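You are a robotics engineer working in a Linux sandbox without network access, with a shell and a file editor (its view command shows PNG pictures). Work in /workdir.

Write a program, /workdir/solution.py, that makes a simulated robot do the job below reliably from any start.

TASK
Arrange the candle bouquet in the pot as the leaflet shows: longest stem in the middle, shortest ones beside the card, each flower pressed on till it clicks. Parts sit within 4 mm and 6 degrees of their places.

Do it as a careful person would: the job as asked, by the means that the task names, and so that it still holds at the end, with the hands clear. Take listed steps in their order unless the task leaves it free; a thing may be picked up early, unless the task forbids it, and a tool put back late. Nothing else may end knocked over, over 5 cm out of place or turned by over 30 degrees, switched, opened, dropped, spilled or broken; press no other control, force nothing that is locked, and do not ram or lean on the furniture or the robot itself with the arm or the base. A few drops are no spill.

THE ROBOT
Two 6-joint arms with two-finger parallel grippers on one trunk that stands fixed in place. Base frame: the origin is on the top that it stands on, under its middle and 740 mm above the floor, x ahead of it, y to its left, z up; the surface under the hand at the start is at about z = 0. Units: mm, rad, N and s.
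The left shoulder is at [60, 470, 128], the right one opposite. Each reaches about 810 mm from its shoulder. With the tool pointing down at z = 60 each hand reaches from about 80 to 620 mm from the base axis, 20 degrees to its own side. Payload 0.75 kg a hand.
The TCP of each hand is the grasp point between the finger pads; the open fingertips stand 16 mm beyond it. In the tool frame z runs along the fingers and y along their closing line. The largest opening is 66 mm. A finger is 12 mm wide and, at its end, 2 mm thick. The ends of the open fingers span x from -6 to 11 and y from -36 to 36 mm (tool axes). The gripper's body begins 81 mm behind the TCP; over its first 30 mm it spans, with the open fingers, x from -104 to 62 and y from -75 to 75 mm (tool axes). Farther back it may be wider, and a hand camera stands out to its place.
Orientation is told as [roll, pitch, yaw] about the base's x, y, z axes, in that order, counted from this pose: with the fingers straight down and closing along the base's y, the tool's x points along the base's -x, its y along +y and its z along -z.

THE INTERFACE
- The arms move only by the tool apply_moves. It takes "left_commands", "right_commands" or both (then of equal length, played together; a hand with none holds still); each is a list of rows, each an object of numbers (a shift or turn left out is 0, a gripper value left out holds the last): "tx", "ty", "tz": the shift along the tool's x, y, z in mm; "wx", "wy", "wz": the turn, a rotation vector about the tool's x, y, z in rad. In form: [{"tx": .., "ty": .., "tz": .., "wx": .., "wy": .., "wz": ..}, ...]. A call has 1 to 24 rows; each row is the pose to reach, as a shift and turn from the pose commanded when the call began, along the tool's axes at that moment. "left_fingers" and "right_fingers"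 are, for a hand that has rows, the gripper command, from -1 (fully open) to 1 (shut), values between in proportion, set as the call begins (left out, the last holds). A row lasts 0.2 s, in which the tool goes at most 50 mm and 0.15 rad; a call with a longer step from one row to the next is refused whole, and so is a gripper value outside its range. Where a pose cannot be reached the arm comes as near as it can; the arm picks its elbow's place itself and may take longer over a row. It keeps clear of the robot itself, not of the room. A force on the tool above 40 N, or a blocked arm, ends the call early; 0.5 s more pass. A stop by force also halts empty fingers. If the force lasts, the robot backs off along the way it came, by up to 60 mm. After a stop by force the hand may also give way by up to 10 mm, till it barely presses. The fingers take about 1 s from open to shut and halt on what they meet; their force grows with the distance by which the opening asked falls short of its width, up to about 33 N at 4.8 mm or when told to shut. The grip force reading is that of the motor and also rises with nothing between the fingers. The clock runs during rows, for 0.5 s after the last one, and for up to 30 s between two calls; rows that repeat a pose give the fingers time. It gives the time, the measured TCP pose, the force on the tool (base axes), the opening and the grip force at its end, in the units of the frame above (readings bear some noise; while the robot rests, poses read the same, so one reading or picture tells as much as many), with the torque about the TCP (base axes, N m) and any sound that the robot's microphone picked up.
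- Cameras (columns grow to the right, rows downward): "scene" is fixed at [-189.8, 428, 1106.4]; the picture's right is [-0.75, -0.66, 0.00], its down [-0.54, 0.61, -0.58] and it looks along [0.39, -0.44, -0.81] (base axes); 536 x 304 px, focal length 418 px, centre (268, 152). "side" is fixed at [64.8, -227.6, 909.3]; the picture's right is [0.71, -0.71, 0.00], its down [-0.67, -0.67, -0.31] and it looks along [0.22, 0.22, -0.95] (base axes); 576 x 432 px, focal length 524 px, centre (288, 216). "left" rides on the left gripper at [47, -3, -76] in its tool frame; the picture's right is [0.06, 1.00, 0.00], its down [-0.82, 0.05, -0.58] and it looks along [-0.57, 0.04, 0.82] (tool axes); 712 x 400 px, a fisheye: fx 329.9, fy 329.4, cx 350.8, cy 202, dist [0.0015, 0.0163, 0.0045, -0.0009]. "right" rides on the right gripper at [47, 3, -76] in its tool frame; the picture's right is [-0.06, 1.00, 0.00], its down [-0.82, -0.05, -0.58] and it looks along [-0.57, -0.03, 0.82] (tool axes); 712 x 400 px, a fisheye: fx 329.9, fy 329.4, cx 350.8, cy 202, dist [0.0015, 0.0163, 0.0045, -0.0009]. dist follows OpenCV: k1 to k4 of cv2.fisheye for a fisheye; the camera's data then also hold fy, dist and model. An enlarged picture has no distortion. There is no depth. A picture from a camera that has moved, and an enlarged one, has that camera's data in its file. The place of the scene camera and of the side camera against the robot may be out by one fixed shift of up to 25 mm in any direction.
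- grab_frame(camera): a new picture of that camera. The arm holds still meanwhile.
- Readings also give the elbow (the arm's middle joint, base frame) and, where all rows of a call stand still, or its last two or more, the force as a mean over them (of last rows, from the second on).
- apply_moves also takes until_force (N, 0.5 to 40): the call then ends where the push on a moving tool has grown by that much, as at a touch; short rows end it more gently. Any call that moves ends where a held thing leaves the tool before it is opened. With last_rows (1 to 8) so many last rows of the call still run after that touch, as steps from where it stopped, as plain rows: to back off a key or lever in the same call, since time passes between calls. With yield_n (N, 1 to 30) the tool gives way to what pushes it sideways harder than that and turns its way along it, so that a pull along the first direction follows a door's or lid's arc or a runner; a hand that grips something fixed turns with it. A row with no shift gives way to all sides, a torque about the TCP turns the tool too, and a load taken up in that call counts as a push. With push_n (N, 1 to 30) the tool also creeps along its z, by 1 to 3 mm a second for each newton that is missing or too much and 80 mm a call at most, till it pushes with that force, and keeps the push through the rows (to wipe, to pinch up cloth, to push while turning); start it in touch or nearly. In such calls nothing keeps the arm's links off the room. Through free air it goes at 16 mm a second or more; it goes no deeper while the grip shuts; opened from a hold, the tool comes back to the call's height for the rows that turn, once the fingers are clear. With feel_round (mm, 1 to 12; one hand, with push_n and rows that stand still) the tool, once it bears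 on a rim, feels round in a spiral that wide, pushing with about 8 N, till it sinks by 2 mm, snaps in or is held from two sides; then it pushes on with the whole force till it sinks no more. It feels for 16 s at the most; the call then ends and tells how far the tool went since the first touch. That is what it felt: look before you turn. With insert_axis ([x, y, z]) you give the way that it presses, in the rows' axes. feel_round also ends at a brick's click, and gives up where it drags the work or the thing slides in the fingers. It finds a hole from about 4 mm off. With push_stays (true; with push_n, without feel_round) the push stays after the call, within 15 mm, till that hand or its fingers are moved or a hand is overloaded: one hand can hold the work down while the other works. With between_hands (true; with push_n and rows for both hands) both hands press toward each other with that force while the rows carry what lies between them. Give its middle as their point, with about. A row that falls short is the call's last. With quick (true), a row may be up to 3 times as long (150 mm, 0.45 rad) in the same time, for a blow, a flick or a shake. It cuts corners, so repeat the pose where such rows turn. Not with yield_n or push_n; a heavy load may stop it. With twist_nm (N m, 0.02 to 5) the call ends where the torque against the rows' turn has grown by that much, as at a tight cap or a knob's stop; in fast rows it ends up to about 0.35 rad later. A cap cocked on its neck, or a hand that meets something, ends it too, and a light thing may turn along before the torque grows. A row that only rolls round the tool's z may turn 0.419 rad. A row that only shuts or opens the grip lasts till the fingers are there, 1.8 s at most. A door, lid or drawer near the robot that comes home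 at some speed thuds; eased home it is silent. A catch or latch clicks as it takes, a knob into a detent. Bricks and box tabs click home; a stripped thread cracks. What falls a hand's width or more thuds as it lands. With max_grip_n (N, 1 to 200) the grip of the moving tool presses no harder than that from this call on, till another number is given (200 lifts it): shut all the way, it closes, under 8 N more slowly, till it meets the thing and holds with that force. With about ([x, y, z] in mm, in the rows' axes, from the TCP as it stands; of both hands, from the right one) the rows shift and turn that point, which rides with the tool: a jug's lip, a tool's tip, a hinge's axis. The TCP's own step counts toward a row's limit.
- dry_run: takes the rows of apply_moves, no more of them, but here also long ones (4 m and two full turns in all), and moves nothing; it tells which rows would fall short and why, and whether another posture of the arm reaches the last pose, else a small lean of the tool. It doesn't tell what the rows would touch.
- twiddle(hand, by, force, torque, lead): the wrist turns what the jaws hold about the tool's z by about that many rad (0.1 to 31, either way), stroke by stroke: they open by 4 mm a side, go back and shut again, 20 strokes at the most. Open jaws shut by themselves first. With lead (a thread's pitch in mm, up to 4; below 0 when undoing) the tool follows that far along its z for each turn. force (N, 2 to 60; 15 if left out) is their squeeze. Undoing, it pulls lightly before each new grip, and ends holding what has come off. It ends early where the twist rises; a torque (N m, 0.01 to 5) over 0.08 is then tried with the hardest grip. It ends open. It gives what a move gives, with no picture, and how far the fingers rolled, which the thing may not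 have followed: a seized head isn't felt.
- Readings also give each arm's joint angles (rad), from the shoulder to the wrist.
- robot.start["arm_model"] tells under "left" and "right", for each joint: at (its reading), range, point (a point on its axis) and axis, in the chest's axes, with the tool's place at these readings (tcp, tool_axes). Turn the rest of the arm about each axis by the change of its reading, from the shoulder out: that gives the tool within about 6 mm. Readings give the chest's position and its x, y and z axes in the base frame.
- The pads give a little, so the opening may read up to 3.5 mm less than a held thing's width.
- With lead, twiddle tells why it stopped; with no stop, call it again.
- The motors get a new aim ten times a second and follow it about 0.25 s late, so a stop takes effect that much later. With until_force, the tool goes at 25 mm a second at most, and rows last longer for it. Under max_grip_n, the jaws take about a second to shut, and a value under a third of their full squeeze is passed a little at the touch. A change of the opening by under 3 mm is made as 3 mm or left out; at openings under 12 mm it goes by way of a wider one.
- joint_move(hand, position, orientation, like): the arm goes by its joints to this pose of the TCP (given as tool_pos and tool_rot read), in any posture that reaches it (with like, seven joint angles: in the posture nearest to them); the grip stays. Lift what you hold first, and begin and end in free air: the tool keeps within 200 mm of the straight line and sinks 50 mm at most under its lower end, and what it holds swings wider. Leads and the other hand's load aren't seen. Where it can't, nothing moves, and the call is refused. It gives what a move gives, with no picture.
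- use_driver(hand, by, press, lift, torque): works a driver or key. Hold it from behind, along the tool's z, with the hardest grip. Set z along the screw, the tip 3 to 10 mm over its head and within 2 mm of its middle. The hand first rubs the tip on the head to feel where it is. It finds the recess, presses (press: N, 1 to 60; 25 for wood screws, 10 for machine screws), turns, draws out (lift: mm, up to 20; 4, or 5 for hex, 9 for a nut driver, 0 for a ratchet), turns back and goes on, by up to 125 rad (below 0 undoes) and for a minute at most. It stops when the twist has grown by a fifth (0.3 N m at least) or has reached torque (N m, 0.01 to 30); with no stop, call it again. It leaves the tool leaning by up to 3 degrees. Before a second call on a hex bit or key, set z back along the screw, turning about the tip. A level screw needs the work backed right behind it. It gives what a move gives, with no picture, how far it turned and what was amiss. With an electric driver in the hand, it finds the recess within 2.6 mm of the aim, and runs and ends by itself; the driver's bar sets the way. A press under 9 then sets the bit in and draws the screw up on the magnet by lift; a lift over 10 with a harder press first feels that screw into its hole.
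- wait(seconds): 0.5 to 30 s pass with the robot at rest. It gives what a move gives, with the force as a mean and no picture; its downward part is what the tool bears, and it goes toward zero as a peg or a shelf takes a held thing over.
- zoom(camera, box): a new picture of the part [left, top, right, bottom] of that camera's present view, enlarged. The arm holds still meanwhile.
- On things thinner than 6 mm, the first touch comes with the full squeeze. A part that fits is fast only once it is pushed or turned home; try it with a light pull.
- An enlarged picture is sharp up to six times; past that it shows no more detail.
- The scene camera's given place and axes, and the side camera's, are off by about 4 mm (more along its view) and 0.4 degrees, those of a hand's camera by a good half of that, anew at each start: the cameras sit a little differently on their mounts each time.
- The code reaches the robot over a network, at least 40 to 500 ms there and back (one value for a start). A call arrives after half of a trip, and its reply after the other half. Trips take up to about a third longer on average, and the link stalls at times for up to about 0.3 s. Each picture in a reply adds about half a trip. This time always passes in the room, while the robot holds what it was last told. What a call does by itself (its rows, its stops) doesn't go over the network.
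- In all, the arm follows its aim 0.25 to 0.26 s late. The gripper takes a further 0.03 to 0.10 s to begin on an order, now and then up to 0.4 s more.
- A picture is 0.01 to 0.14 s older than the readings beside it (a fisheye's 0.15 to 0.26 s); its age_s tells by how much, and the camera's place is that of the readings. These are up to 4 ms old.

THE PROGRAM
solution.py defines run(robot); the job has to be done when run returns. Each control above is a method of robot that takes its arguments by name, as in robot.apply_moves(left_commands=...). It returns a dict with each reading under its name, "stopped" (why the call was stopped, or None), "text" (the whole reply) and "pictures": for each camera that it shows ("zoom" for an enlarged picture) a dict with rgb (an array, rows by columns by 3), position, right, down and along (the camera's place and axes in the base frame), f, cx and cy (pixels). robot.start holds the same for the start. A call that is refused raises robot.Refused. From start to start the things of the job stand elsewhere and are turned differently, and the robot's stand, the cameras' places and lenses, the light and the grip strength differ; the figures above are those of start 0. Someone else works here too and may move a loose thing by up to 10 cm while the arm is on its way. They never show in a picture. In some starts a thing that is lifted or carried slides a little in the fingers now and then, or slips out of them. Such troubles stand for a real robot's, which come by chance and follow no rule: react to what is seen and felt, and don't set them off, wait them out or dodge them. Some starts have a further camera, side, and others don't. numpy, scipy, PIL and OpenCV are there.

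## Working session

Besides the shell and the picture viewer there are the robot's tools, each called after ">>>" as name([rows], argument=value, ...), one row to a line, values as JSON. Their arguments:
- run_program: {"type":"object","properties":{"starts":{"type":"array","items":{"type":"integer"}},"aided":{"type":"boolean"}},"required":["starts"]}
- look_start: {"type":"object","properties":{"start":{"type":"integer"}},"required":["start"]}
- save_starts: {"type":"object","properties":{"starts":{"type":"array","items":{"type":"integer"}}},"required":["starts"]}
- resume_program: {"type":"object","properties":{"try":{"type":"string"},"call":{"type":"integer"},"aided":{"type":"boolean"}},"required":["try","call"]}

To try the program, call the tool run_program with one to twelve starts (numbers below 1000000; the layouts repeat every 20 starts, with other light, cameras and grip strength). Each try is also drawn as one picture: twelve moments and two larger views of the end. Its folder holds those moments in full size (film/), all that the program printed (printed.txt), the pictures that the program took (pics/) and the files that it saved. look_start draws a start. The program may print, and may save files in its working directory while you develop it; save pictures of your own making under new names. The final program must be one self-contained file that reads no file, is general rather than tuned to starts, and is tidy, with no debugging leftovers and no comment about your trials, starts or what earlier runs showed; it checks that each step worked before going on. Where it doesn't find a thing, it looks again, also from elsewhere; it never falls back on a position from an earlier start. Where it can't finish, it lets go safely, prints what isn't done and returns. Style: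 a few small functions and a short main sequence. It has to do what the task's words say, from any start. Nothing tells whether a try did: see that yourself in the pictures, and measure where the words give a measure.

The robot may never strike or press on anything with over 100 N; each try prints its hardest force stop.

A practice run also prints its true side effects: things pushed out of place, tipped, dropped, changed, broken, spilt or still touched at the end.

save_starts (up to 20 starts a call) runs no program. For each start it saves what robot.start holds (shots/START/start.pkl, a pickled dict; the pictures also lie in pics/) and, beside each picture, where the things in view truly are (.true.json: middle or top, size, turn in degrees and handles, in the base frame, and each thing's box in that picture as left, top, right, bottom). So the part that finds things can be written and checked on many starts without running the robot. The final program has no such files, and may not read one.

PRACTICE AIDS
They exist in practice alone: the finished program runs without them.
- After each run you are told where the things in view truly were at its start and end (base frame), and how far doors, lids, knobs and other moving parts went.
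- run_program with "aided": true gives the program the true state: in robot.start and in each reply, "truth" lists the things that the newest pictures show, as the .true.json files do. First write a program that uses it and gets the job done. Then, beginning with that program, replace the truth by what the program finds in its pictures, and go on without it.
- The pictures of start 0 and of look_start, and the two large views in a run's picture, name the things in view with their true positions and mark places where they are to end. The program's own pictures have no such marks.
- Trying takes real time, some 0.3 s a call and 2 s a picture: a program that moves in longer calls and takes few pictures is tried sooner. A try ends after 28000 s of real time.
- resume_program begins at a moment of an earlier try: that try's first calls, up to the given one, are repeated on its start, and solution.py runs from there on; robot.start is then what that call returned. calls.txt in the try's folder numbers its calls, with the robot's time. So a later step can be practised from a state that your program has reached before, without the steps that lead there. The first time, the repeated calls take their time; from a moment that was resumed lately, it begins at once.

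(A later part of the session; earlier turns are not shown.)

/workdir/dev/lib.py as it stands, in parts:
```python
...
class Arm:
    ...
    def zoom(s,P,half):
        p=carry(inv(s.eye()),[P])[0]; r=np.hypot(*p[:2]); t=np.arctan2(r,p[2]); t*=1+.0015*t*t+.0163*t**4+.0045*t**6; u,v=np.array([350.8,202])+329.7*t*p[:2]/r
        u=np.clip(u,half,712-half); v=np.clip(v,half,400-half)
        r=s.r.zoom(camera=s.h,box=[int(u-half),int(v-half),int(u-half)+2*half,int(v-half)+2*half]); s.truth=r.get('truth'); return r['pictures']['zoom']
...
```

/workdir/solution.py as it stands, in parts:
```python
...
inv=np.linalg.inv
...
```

View /tmp/m.png

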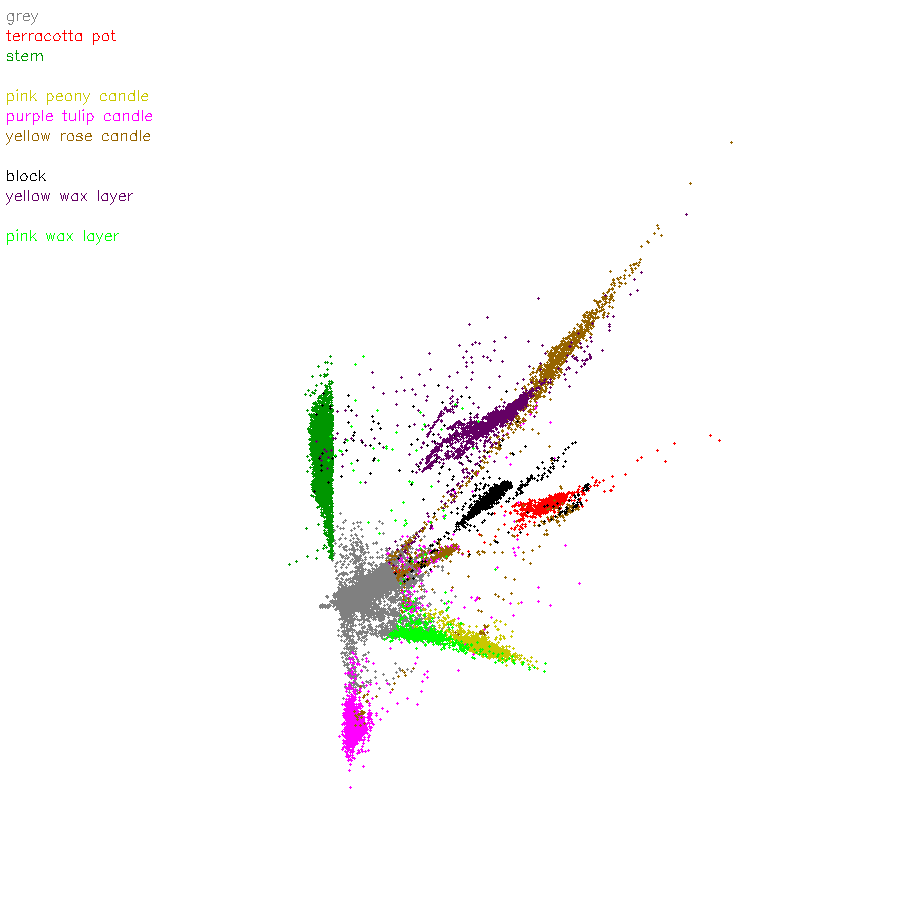

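```bash
cd /workdir
mkdir -p src; cat > src/a_geometry.py <<'EOF'
"""Arrange the candle bouquet in the pot, in the order of the leaflet.

Both arms are calibrated on the pot and the parts are found with the hand cameras.
Each part is then carried over its place, lined up in pictures from two sides, set
in, and looked at again. Lengths are in mm; a pose is a 4 x 4 matrix.
"""
from dataclasses import dataclass
from itertools import product

import cv2
import numpy as np
from numpy.linalg import inv, norm
from scipy import ndimage
from scipy.spatial.transform import Rotation

RANDOM = np.random.default_rng(0)


class Trouble(Exception):
    """A step did not work."""


# ---------------------------------------------------------------- geometry

def unit(v):
    return v / (norm(v, axis=-1, keepdims=True) + 1e-12)


def shift(v):
    pose = np.tile(np.eye(4), np.shape(v)[:-1] + (1, 1))
    pose[..., :3, 3] = v
    return pose


def rise(height):
    return shift(np.multiply.outer(height, [0, 0, 1]))


def spin(angle, i=0, j=1):
    pose = np.tile(np.eye(4), np.shape(angle) + (1, 1))
    pose[..., i, i] = pose[..., j, j] = np.cos(angle)
    pose[..., j, i], pose[..., i, j] = np.sin(angle), -np.sin(angle)
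    return pose


def pitch(angle):
    return spin(angle, 2, 0)


def twist(v):
    """The pose with this shift and rotation vector."""
    pose = shift(v[:3])
    pose[:3, :3] = cv2.Rodrigues(np.array(v[3:], float))[0]
    return pose


def untwist(pose):
    return np.r_[pose[:3, 3], Rotation.from_matrix(pose[:3, :3]).as_rotvec()]


def carry(pose, points):
    return np.asarray(points, float) @ np.swapaxes(pose[..., :3, :3], -1, -2) + pose[..., None, :3, 3]


def pointing(origin, axis):
    """The pose at origin with its z along axis and its y level."""
    lean = np.arctan2(norm(axis[:2]), axis[2])
    return shift(origin) @ spin(np.arctan2(axis[1], axis[0])) @ pitch(lean)


def nearest_turn(pose, other):
    """pose, turned about its z to be as like other as it can."""
    m = inv(pose) @ other
    return pose @ spin(np.arctan2(m[1, 0] - m[0, 1], m[0, 0] + m[1, 1]))


def grid(*axes):
    return np.stack(np.meshgrid(*axes, indexing='ij'), -1)


EOF
cat > src/b_kit.py <<'EOF'
# ---------------------------------------------------------------- the kit

@dataclass(eq=False)
class Kind:
    """A sort of thing. Its origin is at its foot (the pot's: on its top), z along its axis."""
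    name: str
    colour: str
    shapes: list                # (colour, convex pieces whose joint outline shows in it)
    solids: list                # (radius, z0, z1) or (half x, half y, z0, z1)
    length: float = 0
    grasps: np.ndarray = None   # tool poses in the thing's axes: [way of holding, turn about z]
    widths: np.ndarray = None   # what lies between the fingers, for each way of holding


@dataclass(eq=False)
class Thing:
    kind: Kind
    pose: np.ndarray

    @property
    def middle(self):
        return (self.pose @ rise(self.kind.length / 2))[:3, 3]


def lathe(*profile):
    """Points of a solid of revolution, from (radius, height) pairs."""
    a = np.linspace(0, 2 * np.pi, 36, endpoint=False)
    return np.vstack([np.c_[r * np.cos(a), r * np.sin(a), 0 * a + z] for r, z in profile])


def brick(x, y, *heights):
    return grid([-x, x], [-y, y], heights).reshape(-1, 3)


def holds(heights, tilts, depths, offsets=(0,)):
    """Tool poses that pinch the z axis along y, leaning by tilts from pointing down it."""
    return np.array([shift([x, 0, z]) @ pitch(np.pi - np.radians(tilt)) @ spin(roll) @ shift([-3.7, 0, -depth])
                     for z, tilt, depth, x, roll in product(heights, tilts, depths, offsets, (0, np.pi))])


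TURNS = spin(np.radians(np.arange(0, 360, 10)))


def stem(name, top):
    pieces = [lathe((2.2, 0), (3.5, 1.3), (3.5, top - 18)), lathe((3.5, top - 18), (8, top - 11), (8, top - 9)),
              lathe((2.5, top - 9), (2.5, top - 1.5), (1.6, top))]
    solids = [(3.5, 0, top), (8, top - 25, top - 9), (12, top - 19, top - 12)]
    heights = np.arange(40, top - 35, 4 if top < 100 else 11)
    ways = np.r_[holds(heights, (45, 55, 65, 75, 90), [7]), holds(heights, [90], [12.5])]
    return Kind(name, 'green', [('green', pieces)], solids, top, TURNS @ ways[:, None], np.full(len(ways), 7))


def flower(name, colour, top, waist, *profile):
    radius = max(r for r, _ in profile)
    ways = holds([waist], range(0, 141, 10), [6])
    solids = [(radius, 6, profile[-1][1]), (radius - 6, 0, top)]
    return Kind(name, colour, [(colour, [lathe(*profile)])], solids, top, TURNS @ ways[:, None],
                np.full(len(ways), 2 * radius))


def greeting_pick():
    faces = holds([53], range(0, 101, 10), [7], (-14, 0))
    edges = holds([53], (45, 60), [7])
    ways = np.r_[faces, spin(np.pi) @ faces, spin(np.pi / 2) @ edges, spin(-np.pi / 2) @ edges]
    widths = np.r_[[4] * 2 * len(faces), [42] * 2 * len(edges)]
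    shapes = [('white', [brick(21, 2, 42, 64)]), ('wood', [brick(5, 2, 0, 42)])]
    return Kind('greeting pick', 'white', shapes, [(21, 2, 42, 64), (5, 2, 0, 42)], 64, ways[:, None], widths)


def hole(x, y):
    return 'hole', [lathe((3.78, -1.83)) + [x, y, 0], lathe((5.4, 0)) + [x, y, 0]]


def slot(x, y):
    return 'hole', [brick(5.3, 2.3, -1.3) + [x, y, 0], brick(6.6, 3.6, 0) + [x, y, 0]]


LONG, MEDIUM, SHORT = stem('long stem', 160), stem('medium stem', 122), stem('short stem', 84)
PEONY = flower('peony', 'pink', 39, 19, (12, 0), (19, 7), (22.5, 14), (23, 20), (22, 28), (19, 32))
TULIP = flower('tulip', 'purple', 45, 18, (9, 0), (14, 6), (17, 16), (16.5, 26), (13, 38))
ROSE = flower('rose', 'yellow', 37, 17, (10, 0), (16, 6), (19, 16), (18.5, 24), (16, 30))
CARD = greeting_pick()
HOLES = [(LONG, PEONY, 0, 4), (MEDIUM, TULIP, 34, 32), (MEDIUM, TULIP, -34, 32),
         (SHORT, ROSE, 38, -20), (SHORT, ROSE, -38, -20)]
SLOT, HOLE_DEPTH, SLOT_DEPTH, PEG, POT_TOP = (0, -46), 30, 22, 9, 75
POT = Kind('pot', 'clay', [('clay', [lathe((61.9, -72.6), (62, -3.3), (58.7, 0))]), slot(*SLOT)]
           + [hole(x, y) for _, _, x, y in HOLES], [(62, -POT_TOP, 0)])
BLOCK = Kind('block', 'wood', [], [(85, 55, 0, 28)], 28)


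def distance(thing, points):
    """How far the points are from the thing's surface."""
    back = inv(thing.pose).astype(np.float32)
    x, y, z = (back[:3, :3] @ points.reshape(-1, 3).T.astype(np.float32) + back[:3, 3:])
    radial, result = np.sqrt(x * x + y * y), np.inf
    for *half, z0, z1 in thing.kind.solids:
        side = radial - half[0] if len(half) == 1 else np.maximum(abs(x) - half[0], abs(y) - half[1])
        end = np.maximum(z0 - z, z - z1)
        corner = np.sqrt(side * side + end * end)
        result = np.minimum(result, np.where((side > 0) & (end > 0), corner, np.maximum(side, end)))
    return result.reshape(points.shape[:-1])


EOF
cat > src/c_arm.py <<'EOF'
# ---------------------------------------------------------------- an arm

SIDES = {'left': -1, 'right': 1}
LOWEST = np.array([-3.0, -1.75, 0.3, -2.95, -1.75, -2.95])
HIGHEST = np.array([3.0, 1.17, 3.0, 2.95, 2.1, 2.95])
SAG = np.array([0, 16, 6, 0, 2, 0]) / 1e3               # how far the joints rest beyond their command
FRICTION = np.array([3, 13, 5, 3.5, 3.5, 3.5]) / 1e3    # how far they trail it
# The spread of what calibration finds: joint zeros, base, wrist give, camera place and turn.
SPREAD = np.r_[np.radians([1, 1, 1, 3, 3, 3]), 6, 6, 6, np.radians([.4, .4]), 2, 2, 2, np.radians([.3] * 3)]
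DOWNWARD = np.diag([-1., 1, -1])
OPEN = 66


def links(side, q):
    """The poses of the elbow, the wrist and the tool at joint angles q."""
    q = np.moveaxis(q, -1, 0)
    elbow = shift([60, -470 * side, 128]) @ spin(side * q[0]) @ pitch(q[1]) @ shift([60, 0, 300]) @ pitch(q[2])
    wrist = elbow @ rise(300) @ spin(side * q[3])
    return elbow, wrist, wrist @ pitch(q[4]) @ spin(side * q[5]) @ rise(199.8)


def joints(side, tool, near):
    """The joint angles for a tool pose, with the wrist turned over if that is nearer to near."""
    x, y, z = np.moveaxis(tool[..., :3, 3] - 199.8 * tool[..., :3, 2] - [60, -470 * side, 128], -1, 0)
    upper, crook, heading = np.hypot(60, 300), np.arctan2(60, 300), np.arctan2(y, x)
    bend = np.arccos(np.clip((x * x + y * y + z * z - upper ** 2 - 300 ** 2) / (600 * upper), -1, 1))
    lift = np.arctan2(np.hypot(x, y), z) - np.arctan2(300 * np.sin(bend), upper + 300 * np.cos(bend))
    m = pitch(-lift - bend) @ spin(-heading) @ tool
    q = np.stack([side * heading, lift - crook, bend + crook, side * np.arctan2(m[..., 1, 2], m[..., 0, 2]),
                  np.arccos(np.clip(m[..., 2, 2], -1, 1)), side * np.arctan2(m[..., 2, 1], -m[..., 2, 0])], -1)
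    over = q * [1, 1, 1, 1, -1, 1] - np.pi * np.sign(q) * [0, 0, 0, 1, 0, 1]
    here, there = (norm(v - near, axis=-1) + 9 * (slack(v) < 0) for v in (q, over))
    return np.where((there < here)[..., None], over, q)


def slack(q):
    """How far the joints are from their limits."""
    return np.minimum(q - LOWEST, HIGHEST - q).min(-1)


def hand_balls(gap):
    """Balls (x, y, z, radius) that fill the hand, in the tool's axes."""
    balls = [(-1.5, y, -86, 23) for y in range(-57, 58, 19)]
    balls += [(-80, 0, -111, 37), (-45, 0, -108, 24), (47, 0, -81, 16), (28, 0, -81, 14),
              (-9, 0, -125, 38), (-9, 0, -160, 38), (0, 0, -200, 44)]
    for z in (15.3, 10, 4, -3, -11, -21, -33, -46, -60):
        radius = min(1 + .2 * (16.5 - z), 14)
        x0, x1 = np.interp(z, [-72, -47, 16.5], [-22, -29, -1.2]), np.interp(z, [-72, -48, -33, 16.5], [22, 29, 19.5, 8.7])
        balls += [(x, s * (gap / 2 + radius), z, radius) for x in np.linspace(x0 + .8 * radius, x1 - .8 * radius, 3)
                  for s in (-1, 1)]
    return np.array(balls)


def lens(picture):
    pose = shift(picture['position'])
    pose[:3, :3] = np.c_[picture['right'], picture['down'], picture['along']]
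    return pose


class Arm:
    def __init__(self, robot, hand):
        self.robot, self.hand, self.side, self.reply = robot, hand, SIDES[hand], robot.start
        self.camera = robot.start['pictures'][hand]
        self.mount = inv(self.reading()) @ lens(self.camera)
        self.calibration, self.bias = np.zeros(len(SPREAD)), np.zeros(6)
        self.command, self.opening = self.q - SAG, OPEN
        self.load = None        # the thing held, with its pose in the tool's axes
        self.white = None       # the camera's colour cast

    def read(self, name):
        return self.reply[f'{self.hand}_{name}']

    def reading(self):
        pose = shift(self.read('tool_pos'))
        pose[:3, :3] = Rotation.from_euler('xyz', self.read('tool_rot')).as_matrix() @ DOWNWARD
        return pose

    @property
    def q(self):
        return joints(self.side, self.reading(), np.delete(self.read('joint angles'), 2))

    def play(self, q, calibration):
        """By how much the joints truly stand beyond their readings q."""
        _, wrist, tool = links(self.side, q)
        torque = np.cross(.095 * tool[..., :3, 2] - .008 * tool[..., :3, 0], [0, 0, -8.8])
        play = np.zeros(q.shape) + calibration[:6]
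        play[..., 3] += (.0105 + calibration[9]) * (torque * wrist[..., :3, 2]).sum(-1) * self.side
        play[..., 4] += (.0105 + calibration[10]) * (torque * wrist[..., :3, 1]).sum(-1)
        return play

    def tool(self, q=None):
        """The true pose of the tool, now or at joint readings q."""
        q = self.q if q is None else q
        return shift(self.calibration[6:9]) @ links(self.side, q + self.play(q, self.calibration))[2]

    def eye(self, q):
        """The true pose of the camera at joint readings q."""
        return self.tool(q) @ shift(self.calibration[11:14]) @ self.mount @ twist(np.r_[0, 0, 0, self.calibration[14:]])

    def solve(self, tool, near=None):
        """The joint readings at which the tool truly has this pose."""
        q = joints(self.side, shift(-self.calibration[6:9]) @ tool, self.command if near is None else near)
        return q - self.play(q - self.calibration[:6], self.calibration)

    def balls(self, q, gap, load=None):
        """Centres and radii of balls that fill the forearm, the hand and its load."""
        balls = hand_balls(gap)
        for *half, z0, z1 in load.kind.solids if load else ():
            radius = max(half)
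            ends = min(z0 + radius, (z0 + z1) / 2), max(z1 - radius, (z0 + z1) / 2)
            centres = (load.pose @ rise(np.linspace(*ends, int((ends[1] - ends[0]) / 12) + 1)))[:, :3, 3]
            balls = np.r_[balls, np.c_[centres, [radius] * len(centres)]]
        elbow, _, tool = shift(self.calibration[6:9]) @ np.array(links(self.side, q + self.calibration[:6]))
        forearm = carry(elbow, np.outer(range(0, 300, 50), [0, 0, 1]))
        return np.concatenate([forearm, carry(tool, balls[:, :3])], -2), np.r_[[42] * 6, balls[:, 3]]

EOF
cat > src/d_move.py <<'EOF'
    def call(self, control, **arguments):
        """Run a control of the robot; a stop or a refusal is a trouble."""
        try:
            self.reply = getattr(self.robot, control)(**arguments)
        except self.robot.Refused as refusal:
            raise Trouble(f'refused: {refusal}')
        if self.reply['stopped']:
            self.command = self.q - SAG
            raise Trouble(self.reply['stopped'])

    def swing(self, q):
        """Go straight in joint space."""
        self.command = q - SAG
        pose = links(self.side, self.command)[2]
        self.call('joint_move', hand=self.hand, position=pose[:3, 3].tolist(), like=np.insert(self.command, 2, 0).tolist(),
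                  orientation=Rotation.from_matrix(pose[:3, :3] @ DOWNWARD).as_euler('xyz').tolist())

    def glide(self, way, step, rest=0):
        """Command the joint angles of way in turn, in rows of about step mm."""
        start, commands = inv(links(self.side, self.command)[2]), [self.command]
        for q in way:
            move = untwist(inv(links(self.side, commands[-1])[2]) @ links(self.side, q)[2])
            count = max(norm(move[:3]), 300 * norm(move[3:])) / step
            commands += list(np.linspace(commands[-1], q, int(min(count, 20 / len(way) - 1)) + 2)[1:])
        rows = [dict(zip(('tx', 'ty', 'tz', 'wx', 'wy', 'wz'), untwist(start @ pose).tolist()))
                for pose in links(self.side, np.array(commands[1:] + commands[-1:] * rest))[2]]
        before, self.command = self.command, commands[-1]
        self.call('apply_moves', **{f'{self.hand}_commands': rows, f'{self.hand}_fingers': 1 - 2 * self.opening / OPEN})

    def grip(self, opening):
        self.opening = opening
        self.glide([self.command], 1, rest=3)

    def reach(self, tool):
        q = self.solve(tool)
        if slack(q) < -.04:
            raise Trouble('out of reach')
        return q

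    def slide(self, tool, step=10):
        """Go straight to a pose nearby, leading each joint by its friction."""
        now = self.tool()
        move = untwist(inv(now) @ tool)
        way = np.array([self.reach(now @ twist(move * share)) for share in (.25, .5, .75, 1)])
        self.glide(way - SAG + self.bias + np.clip(way[-1] - self.q, -FRICTION, FRICTION), step, rest=2)

    def settle(self, tool, back, tolerance=1., tries=3):
        """Come to a pose from a little way back, so that every joint arrives moving."""
        q = self.reach(tool)
        run = q - self.solve(shift(back) @ tool, q)
        run = np.sign(run) * np.maximum(abs(run), 2.5 * FRICTION)
        for _ in range(tries):
            self.glide([q - run - SAG + self.bias, q - SAG + self.bias + np.sign(run) * FRICTION], 8, rest=2)
            if norm((self.tool()[:3, 3] - tool[:3, 3]) * [1, 1, .5]) < tolerance:
                return
            self.bias = np.clip(self.bias + .5 * (q - self.q), -FRICTION, FRICTION)

    def lower(self, tool, force, step=5):
        """Sink to a pose, holding the line, till there or bearing with force; True at a click."""
        for _ in range(40):
            height = self.tool()[2, 3] - tool[2, 3]
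            if height < 1 or self.read('force')[2] > force:
                break
            level, below = self.reach(rise(height) @ tool), self.reach(rise(max(height - step, 0)) @ tool)
            self.glide([self.command + .6 * (level - self.q) + below - level], 2)
            if 'snap' in self.reply.get('heard', ''):
                return True
        return False


EOF
cat > src/e_plan.py <<'EOF'
# ---------------------------------------------------------------- planning

class Room:
    """What the arms have to keep clear of."""

    def __init__(self, robot):
        self.arms = [Arm(robot, hand) for hand in SIDES]
        self.pot = None
        self.loose, self.placed = [], []
        self.unseen = 190       # the height up to which anything may stand, till the table has been seen
        self.far, self.left = 480, 0

    def other(self, arm):
        return self.arms[arm is self.arms[0]]

    def things(self, but=None):
        return [thing for thing in [self.pot] + self.placed + self.loose if thing and thing is not but]

    def space(self, points, things):
        """The free space round points: to the things, the table, the leaflet, other kits and the trunk."""
        x, y, z = np.moveaxis(points.astype(np.float32), -1, 0)
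        trunk = np.hypot(x, y)
        free = [z - self.unseen, .8 * (self.far - x) + .58 * z, np.maximum(self.left - y, z - 100), x + 150,
                600 - abs(y), trunk - 28, np.maximum(trunk - 58, z - 70)]
        return np.minimum.reduce(free + [distance(thing, points) for thing in things])

    def clearance(self, arm, q, gap, things, load=None):
        centres, radii = arm.balls(q, gap, load)
        return (self.space(centres, things) - radii).min(-1)

    def apart(self, arm, q):
        """How far the arm at q is from the other arm."""
        other = self.other(arm)
        (a, ra), (b, rb) = arm.balls(q, arm.opening, arm.load), other.balls(other.q[None], other.opening, other.load)
        a, ra, b, rb = a[:, ra > 5], ra[ra > 5], b[0, rb > 5], rb[rb > 5]
        square = (a * a).sum(-1)[..., None] + (b * b).sum(-1) - 2 * a @ b.T
        return (np.sqrt(abs(square)) - ra[:, None] - rb).min((1, 2))

    def safety(self, arm, q):
        gap = arm.read('finger_gap')
        return np.minimum(self.clearance(arm, q, gap, self.things(), arm.load), self.apart(arm, q) - 20)


def passable(room, arm, a, b, margins):
    """Whether the way from joint angles a to b is clear; near its ends it may be as tight as they are."""
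    ends = arm.balls(np.linspace(a, b, 5), OPEN)[0]
    length = norm(np.diff(ends, axis=0), axis=-1).max(-1).sum()
    share = np.linspace(0, 1, int(length / 20) + 3)[1:-1]
    need = np.minimum(margins[0] + .1 * length * share, margins[1] + .1 * length * (1 - share)) - 3
    for part in (slice(1, None, 3), slice(None)):
        if len(share[part]) and (room.safety(arm, a + np.outer(share[part], b - a)) < np.minimum(need[part], 18)).any():
            return False
    return True


def route(room, arm, goal):
    """Joint angles that lead the arm to goal, by way of poses above and behind both ends."""
    def exits(q):
        tool = arm.tool(q)
        home = unit([60, -470 * arm.side, tool[2, 3]] - tool[:3, 3])
        moves = [[0, 0, up] - back * tool[:3, 2] + inward * home
                 for up, back, inward in product((0, 40, 90, 160, 240), (0, 50), (0, 90, 200))]
        ways = np.r_[[q], arm.solve(shift(moves[1:]) @ tool, q)]
        margin = room.safety(arm, ways)
        return [(v, m) for i, (v, m) in enumerate(zip(ways, margin)) if i == 0 or slack(v) > 0 and m > 18]

    def way(i, j):
        return [out[0], out[i], back[j], back[0]]

    def cost(i, j):
        return norm(np.diff([q for q, _ in way(i, j)], axis=0) * [1, 1, 1, .3, .4, .2], axis=1).sum()

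    out, back, known = exits(arm.q), exits(goal), {}
    for i, j in sorted(product(range(len(out)), range(len(back))), key=lambda pair: cost(*pair)):
        legs = [(key, a, b) for key, a, b in zip((('out', i), ('back', j), (i, j)), (out[0], back[j], out[i]),
                                                (out[i], back[0], back[j])) if a is not b]
        for key, a, b in legs:
            if key not in known:
                known[key] = passable(room, arm, a[0], b[0], (a[1], b[1]))
            if not known[key]:
                break
        else:
            return [out[i][0]] * (i > 0) + [back[j][0]] * (j > 0) + [goal]
    raise Trouble('no free way for the arm')


def travel(room, arm, goal):
    for q in route(room, arm, goal):
        arm.swing(q)


def park(room, arm):
    rest = arm.solve(shift([300, -330 * arm.side, 330]) @ spin(.3 * arm.side) @ pitch(2.4), np.zeros(6))
    if abs(arm.q - rest).max() > .1:
        travel(room, arm, rest)


def opening(width):
    return np.minimum(width + 22, OPEN)


def rate(room, arm, part, pose, grasps=None, widths=None):
    """How well the arm can hold the part at pose, and come and go, in each grasp; and its joint angles."""
    grasps, widths = (part.kind.grasps, part.kind.widths) if grasps is None else (grasps, widths)
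    tools, others = pose @ grasps, room.things(but=part)
    q = arm.solve(tools, np.zeros(6))
    stages = [(q, False)] + [(arm.solve(tools @ rise(-d), q), False) for d in (20, 45)]
    stages += [(arm.solve(rise(d) @ tools, q), True) for d in (20, 45)]
    score = np.min([np.minimum(60 * slack(v), 40 * (abs(v[..., 4]) - .1)) for v, _ in stages], 0)
    score[np.max([abs(v - q).max(-1) for v, _ in stages], 0) > .7] = -1
    for (v, shut), width in product(stages, np.unique(widths)):
        live = (score > 0) & (widths == width)[:, None]
        things = others + [Thing(part.kind, pose)] * (not shut)
        score[live] = np.minimum(score[live], room.clearance(arm, v[live], width if shut else opening(width), things))
    return np.minimum(score, 9), q


EOF
cat > mk.sh <<'EOF'
#!/bin/bash
cd /workdir; cat src/*.py $@ > solution.py
EOF
chmod +x mk.sh
cat > dev/sim.py <<'EOF'
import glob,json,pickle,time,sys
exec(''.join(open(f).read() for f in sorted(glob.glob('/workdir/src/*.py'))))
np.set_printoptions(suppress=True,linewidth=200,precision=1)
KINDS={'long flower stem':LONG,'medium flower stem':MEDIUM,'short flower stem':SHORT,'greeting pick':CARD,'pink peony candle':PEONY,'purple tulip candle':TULIP,'yellow rose candle':ROSE,'terracotta pot':POT,'stem block':BLOCK}
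def truth_things(n):
    out=[]
    for f in sorted(glob.glob(f'/workdir/shots/{n}/pics/*.true.json')):
        for t in json.load(open(f))['things']:
            if not any(t['name']==o['name'] and t['centre']==o['centre'] for o in out): out.append(t)
    return out
def as_thing(t):
    k=KINDS[t['name']]; c=np.array(t['centre']); y=np.radians(t['yaw'])
    if k is POT: return Thing(k,shift([c[0],c[1],75])@spin(y))
    if k is BLOCK: return Thing(k,shift([c[0],c[1],0])@spin(y+np.pi/2))
    if t['tilt']>45: return Thing(k,pointing(c,np.array([np.cos(y),np.sin(y),0]))@rise(-k.length/2))
    return Thing(k,shift(c)@spin(y)@rise(-k.length/2))
def make_room(n):
    rob=type('r',(),{'start':pickle.load(open(f'/workdir/shots/{n}/start.pkl','rb'))}); room=Room(rob)
    T=[as_thing(t) for t in truth_things(n) if t['name'] in KINDS]
    room.pot=[t for t in T if t.kind is POT][0]; room.loose=[t for t in T if t.kind is not POT]; room.unseen=-3
    room.far=max(t.middle[0]+t.kind.solids[0][0] for t in T)+10; room.left=max(t.middle[1] for t in T)+85
    return room
EOF
cat > /tmp/t.py <<'EOF'
exec(open('/workdir/dev/sim.py').read())
for n in range(20):
    room=make_room(n); t0=time.time(); T=truth_things(n); s=''
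    lf=[t['centre'][0]-96 for t in T if t['name']=='leaflet']; wk=[t['centre'][1]-8 for t in T if 'wick' in t['name']]
    steps=[(k,room.pot.pose@shift([x,y,-HOLE_DEPTH]),8) for k,_,x,y in HOLES]+[(f,room.pot.pose@shift([x,y,k.length-PEG-HOLE_DEPTH]),0) for k,f,x,y in HOLES]+[(CARD,room.pot.pose@shift([*SLOT,-SLOT_DEPTH])@spin(0),4)]
    for k,goal,up in steps:
        best=[]
        G={a:rate(room,a,Thing(k,goal),rise(up)@goal)[0].max(1) for a in room.arms}
        for p in [t for t in room.loose if t.kind is k]:
            for a in room.arms:
                sc=np.minimum(rate(room,a,p,p.pose)[0].max(1),G[a]); 
                if k is CARD: s+=f' [{a.hand[0]} face {sc[k.widths<5].max():.0f} edge {sc[k.widths>5].max():.0f}]'
                best.append((sc.max(),a.hand[0],p,(sc>sc.max()-1).sum()))
        b=max(best,key=lambda b:b[0]); room.loose.remove(b[2]); room.placed.append(Thing(k,goal)); s+=f' {b[1]}{b[0]:.0f}'+('' if b[0]>4 else '!'+str([round(G[a].max()) for a in room.arms]))
    print(n,room.pot.pose[:2,3],round(np.degrees(untwist(room.pot.pose)[5])),s,'| far',round(room.far),lf,'left',room.left,min(wk),round(time.time()-t0))
EOF
python3 /tmp/t.py
```

```text
0 [368. -29.] -88  l9 r6 l8 l8 l4 r9 r9 r-0![9, 0] r9 l9 [l face -6 edge 2] [r face -6 edge 2] l2![2, 3] | far 442 [470.0] left 269.0 317.0 1
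1 [315. -18.] -176  l9 l9 l9 l8 l5 r9 r9 r9 l9 l2![9, 0] [l face -6 edge 3] [r face -6 edge -24] l3![3, -6] | far 497 [] left 309.0 367.0 2
2 [368.  17.] -88  l9 l8 l8 l8 l6 r9 r9 l-0![9, 0] l9 r8 [l face -6 edge 2] [r face -6 edge -6] l2![2, 2] | far 466 [] left 316.0 367.0 1
3 [355. -20.] -87  l9 l9 l9 l9 l8 r9 r9 l1![9, 0] r9 l9 [l face -6 edge -7] [r face -6 edge -7] l-6![2, 3] | far 427 [506.0] left 281.0 317.0 1
4 [393.  26.] -2  l9 l9 l9 r5 l8 r9 l9 l7 r9 l9 [l face -6 edge -21] [r face -6 edge -6] l-6![-6, 3] | far 465 [] left 312.0 367.0 1
5 [385.  36.] -87  l9 l9 l9 l7 l5 r9 r9 l2![9, 0] l9 l9 [l face -6 edge 2] [r face -6 edge -6] l2![2, 2] | far 508 [548.0] left 322.0 367.0 1
6 [297. -27.] -97  l9 r9 l8 l4 l4 r9 r9 l4 l9 l9 [l face -6 edge 2] [r face -10 edge -6] l2![2, 2] | far 463 [492.0] left 281.0 317.0 1
7 [345. -12.] -87  l9 r9 l8 l8 l4 r9 r9 r-0![9, 0] r9 l9 [l face -6 edge 2] [r face -6 edge 2] l2![2, 2] | far 461 [] left 280.0 317.0 1
8 [278.  66.] -99  l9 l9 l8 l8 l4 l9 r9 r-0![9, 0] l9 l9 [l face -10 edge -2] [r face -6 edge -6] l-2![2, 0] | far 486 [] left 344.0 417.0 1
9 [335.  64.] -130  l9 l9 l9 l9 l4 r9 r9 r-0![9, 0] l9 l9 [l face -10 edge 3] [r face -6 edge -6] l3![3, -6] | far 455 [491.0] left 381.0 417.0 1
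10 [320.  39.] -88  l9 l9 l9 l8 l6 r9 r9 l-0![9, -1] l9 l9 [l face -10 edge 2] [r face -6 edge -6] l2![2, 2] | far 460 [490.0] left 324.0 367.0 2
11 [307.  71.] 75  l9 l9 l9 l9 l5 r9 l9 r9 l9 r9 [l face -3 edge -21] [r face -6 edge -6] l-3![-3, 0] | far 445 [] left 371.0 417.0 1
12 [338.  74.] -95  l9 l9 l8 l5 l4 l9 r9 l-0![9, 0] l9 l9 [l face -5 edge 3] [r face -6 edge -6] l3![3, 2] | far 433 [] left 385.0 417.0 1
13 [293. -82.] -85  l9 r9 l8 l8 l6 r9 r9 r-0![9, 9] r9 r9 [l face -6 edge 0] [r face -10 edge 2] r2![0, 2] | far 437 [483.0] left 194.0 267.0 1
14 [328. -31.] -74  l9 l9 l9 l6 l5 r9 r9 l9 r9 r9 [l face -1 edge 2] [r face -10 edge -6] l2![2, 3] | far 442 [499.0] left 261.0 317.0 1
15 [448.  10.] 97  l9 l9 l8 l4 r5 r9 l9 r9 l9 r8 [l face -6 edge -26] [r face -6 edge -26] l-6![-6, -6] | far 520 [548.0] left 168.0 367.0 1
16 [379. -23.] -78  l9 l9 l9 l8 l8 r9 r9 l9 r9 l9 [l face -6 edge -5] [r face -6 edge -6] l-5![2, 3] | far 458 [] left 269.0 317.0 1
17 [337.  21.] -71  l9 l9 l8 l8 l6 r9 r8 l9 r9 r9 [l face -0 edge 2] [r face -6 edge -6] l2![2, 3] | far 520 [545.0] left 309.0 367.0 1
18 [389.  21.] -2  l9 l9 l8 r0![0, 9] l4 r9 l-0![9, 0] r5 r9 r9 [l face -6 edge -21] [r face -6 edge -6] l-6![-6, 3] | far 507 [527.0] left 276.0 367.0 1
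19 [310. -22.] -76  l9 l9 l8 l8 l4 r9 r9 r-0![9, 0] r9 r9 [l face -0 edge -6] [r face -6 edge -2] l-0![2, 3] | far 479 [] left 266.0 317.0 1
```

```bash
cd /workdir; cat > src/f_see.py <<'EOF'
# ---------------------------------------------------------------- seeing

HUES = {'clay': (14, 31.3), 'wood': (31.3, 42.5), 'yellow': (41, 68), 'green': (70, 150),
        'purple': (-130, -55), 'pink': (-52, 16)}


def tones(rgb):
    """Two colour differences and the brightness, all as logarithms."""
    r, g, b = np.moveaxis(np.log(cv2.GaussianBlur(rgb.astype(np.float32), (0, 0), .8) + 6), -1, 0)
    return np.dstack([r - (g + b) / 2, .866 * (g - b), np.maximum(np.maximum(r, g), b)])


def table_tone(rgb):
    tone = tones(rgb).reshape(-1, 3)
    grey = tone[(norm(tone[:, :2], axis=1) < .25) & (tone[:, 2] > np.percentile(tone[:, 2], 90) - .8)]
    return np.median(grey, 0)


def ramp(x, low, high):
    return np.clip((x - low) / (high - low), 0, 1)


def likeness(tone, colour):
    """How much these tones, taken against the table's, look like the colour."""
    strength, light = np.hypot(tone[..., 0], tone[..., 1]), tone[..., 2]
    if colour == 'hole':
        return -light / .6
    if colour == 'dark':
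        return ramp(light, -.55, -.7) * (1 - likeness(tone, 'green'))
    if colour == 'white':
        return ramp(strength, .35, .2) * np.clip(1 + 2.5 * light, 0, 2) ** 1.0
    hue, (low, high) = np.degrees(np.arctan2(tone[..., 1], tone[..., 0])), HUES[colour]
    lit = 1 if colour == 'green' else ramp(light, -1.3, -1.)
    return ramp(np.minimum(hue - low, high - hue), -1.5, 1.5) * ramp(strength, .12, .24) * lit


def pixels(camera, x, y, z):
    """Where points, given in the camera's axes, are in its picture."""
    if camera.get('model') == 'fisheye':
        off = np.hypot(x, y) + 1e-9
        angle = np.arctan2(off, z)
        z = off / (angle * np.polyval([*camera['dist'][::-1], 1], angle * angle) + 1e-9)
    return np.stack([camera['cx'] + camera['f'] * x / z, camera['cy'] + camera.get('fy', camera['f']) * y / z], -1)


class View:
    """A picture from a hand camera: the whole frame, or enlarged round some points."""

    def __init__(self, arm, points=None):
        self.arm, self.q = arm, arm.q
        if points is None:
            self.camera = arm.robot.grab_frame(camera=arm.hand)['pictures'][arm.hand]
        else:
            spots = pixels(arm.camera, *carry(inv(arm.eye(self.q)), points).T)
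            size = np.array(arm.camera['rgb'].shape[1::-1])
            half = np.clip(np.ptp(spots, axis=0).max() / 2 + 25, 50, 195)
            centre = np.clip((spots.min(0) + spots.max(0)) / 2, half, size - half)
            box = np.r_[centre - half, centre + half].astype(int).tolist()
            self.camera = arm.robot.zoom(camera=arm.hand, box=box)['pictures']['zoom']
        rgb = self.camera.pop('rgb')
        if arm.white is None:
            arm.white = table_tone(rgb)
        self.tone = (tones(rgb) - arm.white).astype(np.float32)
        self.offset = inv(arm.reading() @ arm.mount) @ lens(self.camera)
        self.place()

    def place(self):
        self.pose = self.arm.eye(self.q) @ self.offset

    def project(self, points):
        return pixels(self.camera, *carry(inv(self.pose), points).T)

    def shows(self, spots):
        return ((spots > 2) & (spots < np.array(self.tone.shape[1::-1]) - 3)).all(-1)

    def sample(self, spots):
        spots = spots.astype(np.float32)
        return cv2.remap(self.tone, spots[..., 0], spots[..., 1], cv2.INTER_LINEAR, borderMode=cv2.BORDER_REPLICATE)


def outline(view, pose, pieces, is_hole):
    """Points on the outline of convex pieces, or of a hole through them, with their normals in the picture."""
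    hulls = []
    for piece in pieces:
        piece = carry(pose, piece)
        ring = piece[cv2.convexHull(view.project(piece).astype(np.float32), returnPoints=False)[:, 0]]
        corners = view.project(ring)
        sides = np.roll(corners, -1, 0) - corners
        arc = np.r_[0, np.cumsum(norm(sides, axis=1))]
        marks = np.linspace(0, arc[-1], int(np.clip(arc[-1] / 10, 16, 120)), endpoint=False)
        points = np.stack([np.interp(marks, arc, np.r_[v, v[0]]) for v in ring.T], 1)
        normals = unit(sides[:, ::-1] * [1, -1])
        hulls.append((points, normals[np.searchsorted(arc, marks, 'right') - 1], normals, (normals * corners).sum(1)))
    kept = []
    for hull in hulls:
        spots, keep = view.project(hull[0]), np.ones(len(hull[0]), bool)
        for other in hulls:
            if other is not hull:
                outside = (spots @ other[2].T - other[3]).max(1)
                keep &= outside < 0 if is_hole else outside > 2
        kept.append(np.c_[hull[0], hull[1]][keep & view.shows(spots)])
    return np.split(np.vstack(kept), [3], 1)


def edges(view, pose, kind, reach):
    """Outline points, their normals in the picture, how far out the edge lies (nan: none) and whether a hand hides it."""
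    found = []
    for colour, pieces in kind.shapes:
        points, normals = outline(view, pose, pieces, colour == 'hole')
        if not len(points):
            continue
        steps = np.arange(-26.5, 27) * reach / 20
        scale = view.camera['f'] / carry(inv(view.pose), points)[:, 2:]
        tone = view.sample(view.project(points)[:, None] + (steps * scale)[..., None] * normals[:, None])
        total = np.cumsum(likeness(tone, colour), 1)
        contrast = (2 * total[:, 6:47] - total[:, :41] - total[:, 12:53]) / 6
        if colour == 'hole':
            contrast *= likeness(tone, 'green').max(1, keepdims=True) < .5
        best = (contrast * (1 - .3 * np.linspace(-1, 1, 41) ** 2)).argmax(1)
        out = np.where(contrast.max(1) > .4, (best - 20) * reach / 20, np.nan)
        found.append(np.c_[points, normals, out, likeness(tone[:, 27:33], 'dark').mean(1) > .5])
    return np.vstack(found + [np.zeros((0, 7))])


def fit(thing, views, spread, pivot=0, shake=.05, reaches=(8, 5, 3, 2, 1.5)):
    """The thing's pose that brings its outline onto the edges in the views, and the share that then matches.

    spread tells how far it may be off: sideways, up, in tilt and in turn, about the point pivot up its axis.
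    shake tells how far each camera may be off, and the views are corrected by what is found.
    """
    centre = (thing.pose @ rise(pivot))[:3, 3]
    weight = 1 / np.r_[np.repeat(spread, [2, 1, 2, 1]), [shake] * 2 * len(views)] ** 2
    total, pose = np.zeros(len(weight)), thing.pose
    for reach in reaches:
        rows, gaps, shown = [], [], 0
        for i, view in enumerate(views):
            found = edges(view, pose, thing.kind, reach)
            shown += (found[:, 6] == 0).sum()
            points, normals, out = np.split(found[np.isfinite(found[:, 5]) & (found[:, 6] == 0), :6], [3, 5], 1)
            local = carry(inv(view.pose), points)
            across = np.c_[normals, -(normals * local[:, :2]).sum(1) / local[:, 2]] @ view.pose[:3, :3].T
            rows.append(np.c_[across, np.cross(points - centre - total[:3], across), np.kron(np.eye(len(views))[i], normals)])
            gaps.append(out[:, 0])
        rows, gaps, step = np.vstack(rows), np.concatenate(gaps), np.zeros(len(weight))
        for scale in (reach, reach / 2, reach / 4, reach / 4):
            trust = rows.T / (1 + ((gaps - rows @ step) / scale) ** 2) ** 2
            step = np.linalg.solve(trust @ rows + np.diag(weight), trust @ gaps - weight * total)
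        total += step
        pose = shift(centre) @ twist(total[:6]) @ shift(-centre) @ thing.pose
        for view, nudge in zip(views, step[6:].reshape(-1, 2)):
            view.pose = view.pose @ shift(np.r_[-nudge, 0])
    return pose, np.exp(-(gaps - rows @ step) ** 2).sum() / max(shown, 30)


def sight(room, arm, eyes, points, things):
    """The share of the points that the arm's camera sees from each of the eyes."""
    other = room.other(arm)
    centres, radii = other.balls(other.q[None], other.read('finger_gap'))
    rays = points[:, None] + unit(eyes[:, None] - points)[:, :, None] * np.arange(6, 130, 6)[:, None]
    free = np.minimum.reduce([distance(thing, rays) - 2 for thing in things] + [rays[..., 2]])
    square = (rays * rays).sum(-1)[..., None] + (centres[0] ** 2).sum(-1) - 2 * rays @ centres[0].T
    return ((free > 0) & (square > radii ** 2).all(-1)).all(-1).mean(-1)


def turn_to(room, arm, points, slopes, known=(), things=(), closest=120):
    """Point the arm's camera at the points, from above by slopes (degrees) and across the known views."""
    middle, count = np.mean(points, 0), 3000
    closest = max(closest, 3 * norm(points - middle, axis=1).max())
    away = RANDOM.uniform(closest, closest + 120, count)
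    eyes = shift(middle) @ spin(RANDOM.uniform(0, 2 * np.pi, count)) @ pitch(np.radians(90 + RANDOM.uniform(*slopes, count)))
    eyes = eyes @ rise(-away)
    tools = eyes @ spin(RANDOM.normal(0, .6, count)) @ pitch(RANDOM.uniform(.35, .5, count)) @ shift(-arm.mount[:3, 3])
    q = arm.solve(tools)
    alike = np.max([abs(eyes[:, :3, 2] @ unit(middle - pose[:3, 3])) for pose in known] + [np.zeros(count)], 0)
    cost = 2 * alike ** 2 + (away - closest) / 300 + .08 * norm(q - arm.q, axis=1)
    good = np.flatnonzero((slack(q) > .05) & (abs(q[:, 4]) > .3))
    good = good[room.safety(arm, q[good]) > 18]
    good = good[np.argsort(cost[good])[:150]]
    cost[good] -= 3 * sight(room, arm, eyes[good, :3, 3], points, things)
    for i in good[np.argsort(cost[good])[:4]]:
        try:
            travel(room, arm, q[i])
        except Trouble:
            continue
        return arm.robot.wait(seconds=.5)
    raise Trouble(f'the {arm.hand} camera finds no place to look from')


EOF
cat > dev/rec.py <<'EOF'

# ---- development only
import pickle, os, json, time, sys
np.set_printoptions(suppress=True,linewidth=200,precision=1)
LOG=open('log.txt','w')
def log(*a): print(*a,file=LOG,flush=True)
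class Rec:
    def __init__(s,robot): s.r=robot; s.start=robot.start; s.Refused=robot.Refused; s.n=0; s.truth=robot.start.get('truth'); s.last=robot.start; s.calls=[]
    def __getattr__(s,name):
        def f(**kw):
            s.n+=1; r=getattr(s.r,name)(**kw); s.truth=r.get('truth',s.truth)
            if 'time_s' in r: s.last=r
            if r.get('stopped') or r.get('heard'): log('  #',s.n,name,r.get('stopped'),r.get('heard'))
            for p in r.get('pictures',{}).values(): s.rgb=p['rgb']
            return r
        return f
_init=View.__init__
def _view(s,arm,points=None):
    _init(s,arm,points); s.n=arm.robot.n; s.truth=arm.robot.truth
    os.makedirs('views',exist_ok=True); cv2.imwrite(f'views/{s.n:04d}.png',arm.robot.rgb[...,::-1])
    pickle.dump(dict(hand=arm.hand,q=s.q,camera=s.camera,offset=s.offset,pose=s.pose,white=arm.white,truth=s.truth,tool=arm.tool(),cal=arm.calibration),open(f'views/{s.n:04d}.pkl','wb'))
View.__init__=_view
KINDS={'long flower stem':LONG,'medium flower stem':MEDIUM,'short flower stem':SHORT,'greeting pick':CARD,'pink peony candle':PEONY,'purple tulip candle':TULIP,'yellow rose candle':ROSE,'terracotta pot':POT,'stem block':BLOCK}
def as_thing(t):
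    k=KINDS[t['name']]; c=np.array(t['centre']); y=np.radians(t['yaw'])
    if k is POT: return Thing(k,shift([c[0],c[1],75])@spin(y))
    if k is BLOCK: return Thing(k,shift([c[0],c[1],0])@spin(y+np.pi/2))
    if t['tilt']>45: return Thing(k,pointing(c,np.array([np.cos(y),np.sin(y),0]))@rise(-k.length/2))
    return Thing(k,shift(c)@spin(y)@rise(-k.length/2))
def true(robot,kind,near):
    L=[t for t in robot.truth or [] if KINDS.get(t['name']) is kind]
    if not L: return None
    t=min(L,key=lambda t:norm(np.array(t['centre'])-near)); return t['centre'],t['yaw'],t['tilt'],t['foot_top_z']
CAL3={'left':[-0.009, 0.00191, 0.00305, 0.02689, 0.00977, -0.00562, 4.47181, 3.61146, 2.41428, -0.00122, 0.0022, 0.59334, 0.17581, 0.08445, -0.00086, -0.00031, -0.00024],
'right':[0.0197, -0.001, 0.00422, -0.06911, -0.05174, -0.03063, -10.23534, 3.16924, 3.68913, 0.00749, 0.00175, -0.03921, 1.09014, 3.94686, -0.00711, 0.00262, 0.00101]}
def truth_room(robot):
    room=Room(robot); T=[as_thing(t) for t in robot.start['truth'] if t['name'] in KINDS]
    room.pot=[t for t in T if t.kind is POT][0]; room.loose=[t for t in T if t.kind is not POT]; room.unseen=-3
    room.far=max(t.middle[0]+t.kind.solids[0][0] for t in T)+10; room.left=max(t.middle[1] for t in T)+85
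    return room
EOF
cat > dev/t1.py <<'EOF'
def run(robot):
    robot=Rec(robot); room=truth_room(robot); L,R=room.arms
    for a in room.arms: a.calibration=np.array(CAL3[a.hand]); park(room,a); View(a)
    def ends(t): return carry(t.pose,[[0,0,0],[0,0,t.kind.length],[20,0,20],[-20,0,20],[0,20,20],[0,-20,20]])
    for t in room.loose:
        if t.kind in(PEONY,TULIP,ROSE):
            known=[]
            for sl in((8,16),(8,16),(35,50),(35,50),(75,88)):
                try: turn_to(room,R,ends(t),sl,known[-1:],room.things(t))
                except Trouble as e: log(e); continue
                v=View(R,ends(t)); known.append(v.pose); log(v.n,t.kind.name,sl,true(robot,t.kind,t.middle))
    park(room,R)
    card=[t for t in room.loose if t.kind is CARD][0]; known=[]
    for sl in((8,16),(8,16),(35,50),(35,50),(75,88)):
        turn_to(room,L,ends(card),sl,known[-1:],room.things(card)); v=View(L,ends(card)); known.append(v.pose); log(v.n,'card')
    # edge grip from the front, lift, show the back to the right hand
    G=card.pose@spin(np.pi/2)@holds([53],[55],[7])[0]; log(G)
    L.grip(56); travel(room,L,L.solve(G@rise(-40))); L.settle(G,-20*G[:3,2],tries=2); View(L,ends(card))
    L.grip(0); L.grip(0); log('gap',L.read('finger_gap'),L.read('gripper_force')); View(L,ends(card)); log(true(robot,CARD,card.middle))
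    room.loose.remove(card); L.load=Thing(CARD,inv(L.tool())@card.pose); L.slide(rise(40)@L.tool(),6)
    goal=room.pot.pose@shift([*SLOT,0]); T=goal@inv(L.load.pose)
    travel(room,L,L.solve(rise(30)@T)); P=carry(goal,[[0,0,0],[0,0,95]])
    turn_to(room,R,P,(15,30),[shift(goal[:3,3]+[0,-100,0])@np.eye(4)],room.things()); View(R,P)
    turn_to(room,R,P,(20,35),[L.eye(L.q)],room.things()); View(R,P)
    L.settle(rise(5)@T,[0,0,20]); P=carry(goal,[[0,0,-5],[0,0,70]]); View(R,P); View(L,P); log(true(robot,CARD,goal[:3,3]))
    L.lower(rise(-30)@T,8); log(L.tool()[:3,3]-T[:3,3],L.read('force')); View(R,P); log(true(robot,CARD,goal[:3,3]))
    L.grip(56); View(R,P); log(true(robot,CARD,goal[:3,3]))
    L.slide(L.tool()@rise(-50)); View(L,P)
EOF
./mk.sh dev/rec.py dev/t1.py
```

```text
(no output)
```

>>> run_program(starts=[3], aided=true)

```text
start 3: the program crashed; ended at 145 s after 118 calls; force stops 0; side effects: none; picture: runs/012_start3/film.png
truly, at the start (base frame, mm): terracotta pot middle [355.0, -20.0, 38.0], turned -87.0 degrees; long flower stem middle [288.0, 196.0, 86.0], turned -69.0 degrees; medium flower stem middle [309.0, 142.0, 67.0], turned -69.0 degrees; medium flower stem middle [233.0, 172.0, 67.0], turned -69.0 degrees; short flower stem middle [253.0, 120.0, 48.0], turned -69.0 degrees; short flower stem middle [177.0, 150.0, 48.0], turned -69.0 degrees; greeting pick middle [197.0, 98.0, 38.0], turned -69.0 degrees; pink peony candle middle [359.0, -159.0, 20.0], turned -134.0 degrees; purple tulip candle middle [227.0, -81.0, 17.0], turned 168.0 degrees; purple tulip candle middle [261.0, -229.0, 17.0], turned 69.0 degrees; yellow rose candle middle [157.0, -96.0, 19.0], turned -111.0 degrees; yellow rose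 candle middle [71.0, -99.0, 19.0], turned -24.0 degrees; stem block middle [243.0, 146.0, 14.0], turned -69.0 degrees; leaflet middle [602.0, -126.0, 133.0], turned -90.0 degrees; brass-footed wick middle [230.0, 325.0, 45.0], turned -90.0 degrees; yellow wax layer middle [320.0, 340.0, 8.0], turned -90.0 degrees
truly, at the end (base frame, mm): terracotta pot middle [355.0, -20.0, 38.0], turned -87.0 degrees; long flower stem middle [288.0, 196.0, 86.0], turned -69.0 degrees; medium flower stem middle [309.0, 142.0, 67.0], turned -69.0 degrees; medium flower stem middle [233.0, 172.0, 67.0], turned -69.0 degrees; short flower stem middle [253.0, 120.0, 48.0], turned -69.0 degrees; short flower stem middle [177.0, 150.0, 48.0], turned -69.0 degrees; greeting pick middle [197.0, 98.0, 38.0], turned -69.0 degrees; pink peony candle middle [359.0, -159.0, 20.0], turned -134.0 degrees; purple tulip candle middle [227.0, -81.0, 17.0], turned 168.0 degrees; purple tulip candle middle [261.0, -229.0, 17.0], turned 69.0 degrees; yellow rose candle middle [157.0, -96.0, 19.0], turned -111.0 degrees; yellow rose candle middle [71.0, -99.0, 19.0], turned -24.0 degrees; stem block middle [243.0, 146.0, 14.0], turned -69.0 degrees; brass-footed wick middle [230.0, 325.0, 45.0], turned -90.0 degrees; yellow wax layer middle [320.0, 340.0, 8.0], turned -90.0 degrees; brass-footed wick middle [230.0, 395.0, 45.0], turned -90.0 degrees
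Traceback (most recent call last):
  File "solution.py", line 729, in run
    turn_to(room,L,ends(card),sl,known[-1:],room.things(card)); v=View(L,ends(card)); known.append(v.pose); log(v.n,'card')
    ~~~~~~~^^^^^^^^^^^^^^^^^^^^^^^^^^^^^^^^^^^^^^^^^^^^^^^^^^^
  File "solution.py", line 672, in turn_to
    raise Trouble(f'the {arm.hand} camera finds no place to look from')
<run_path>.Trouble: the left camera finds no place to look from
```

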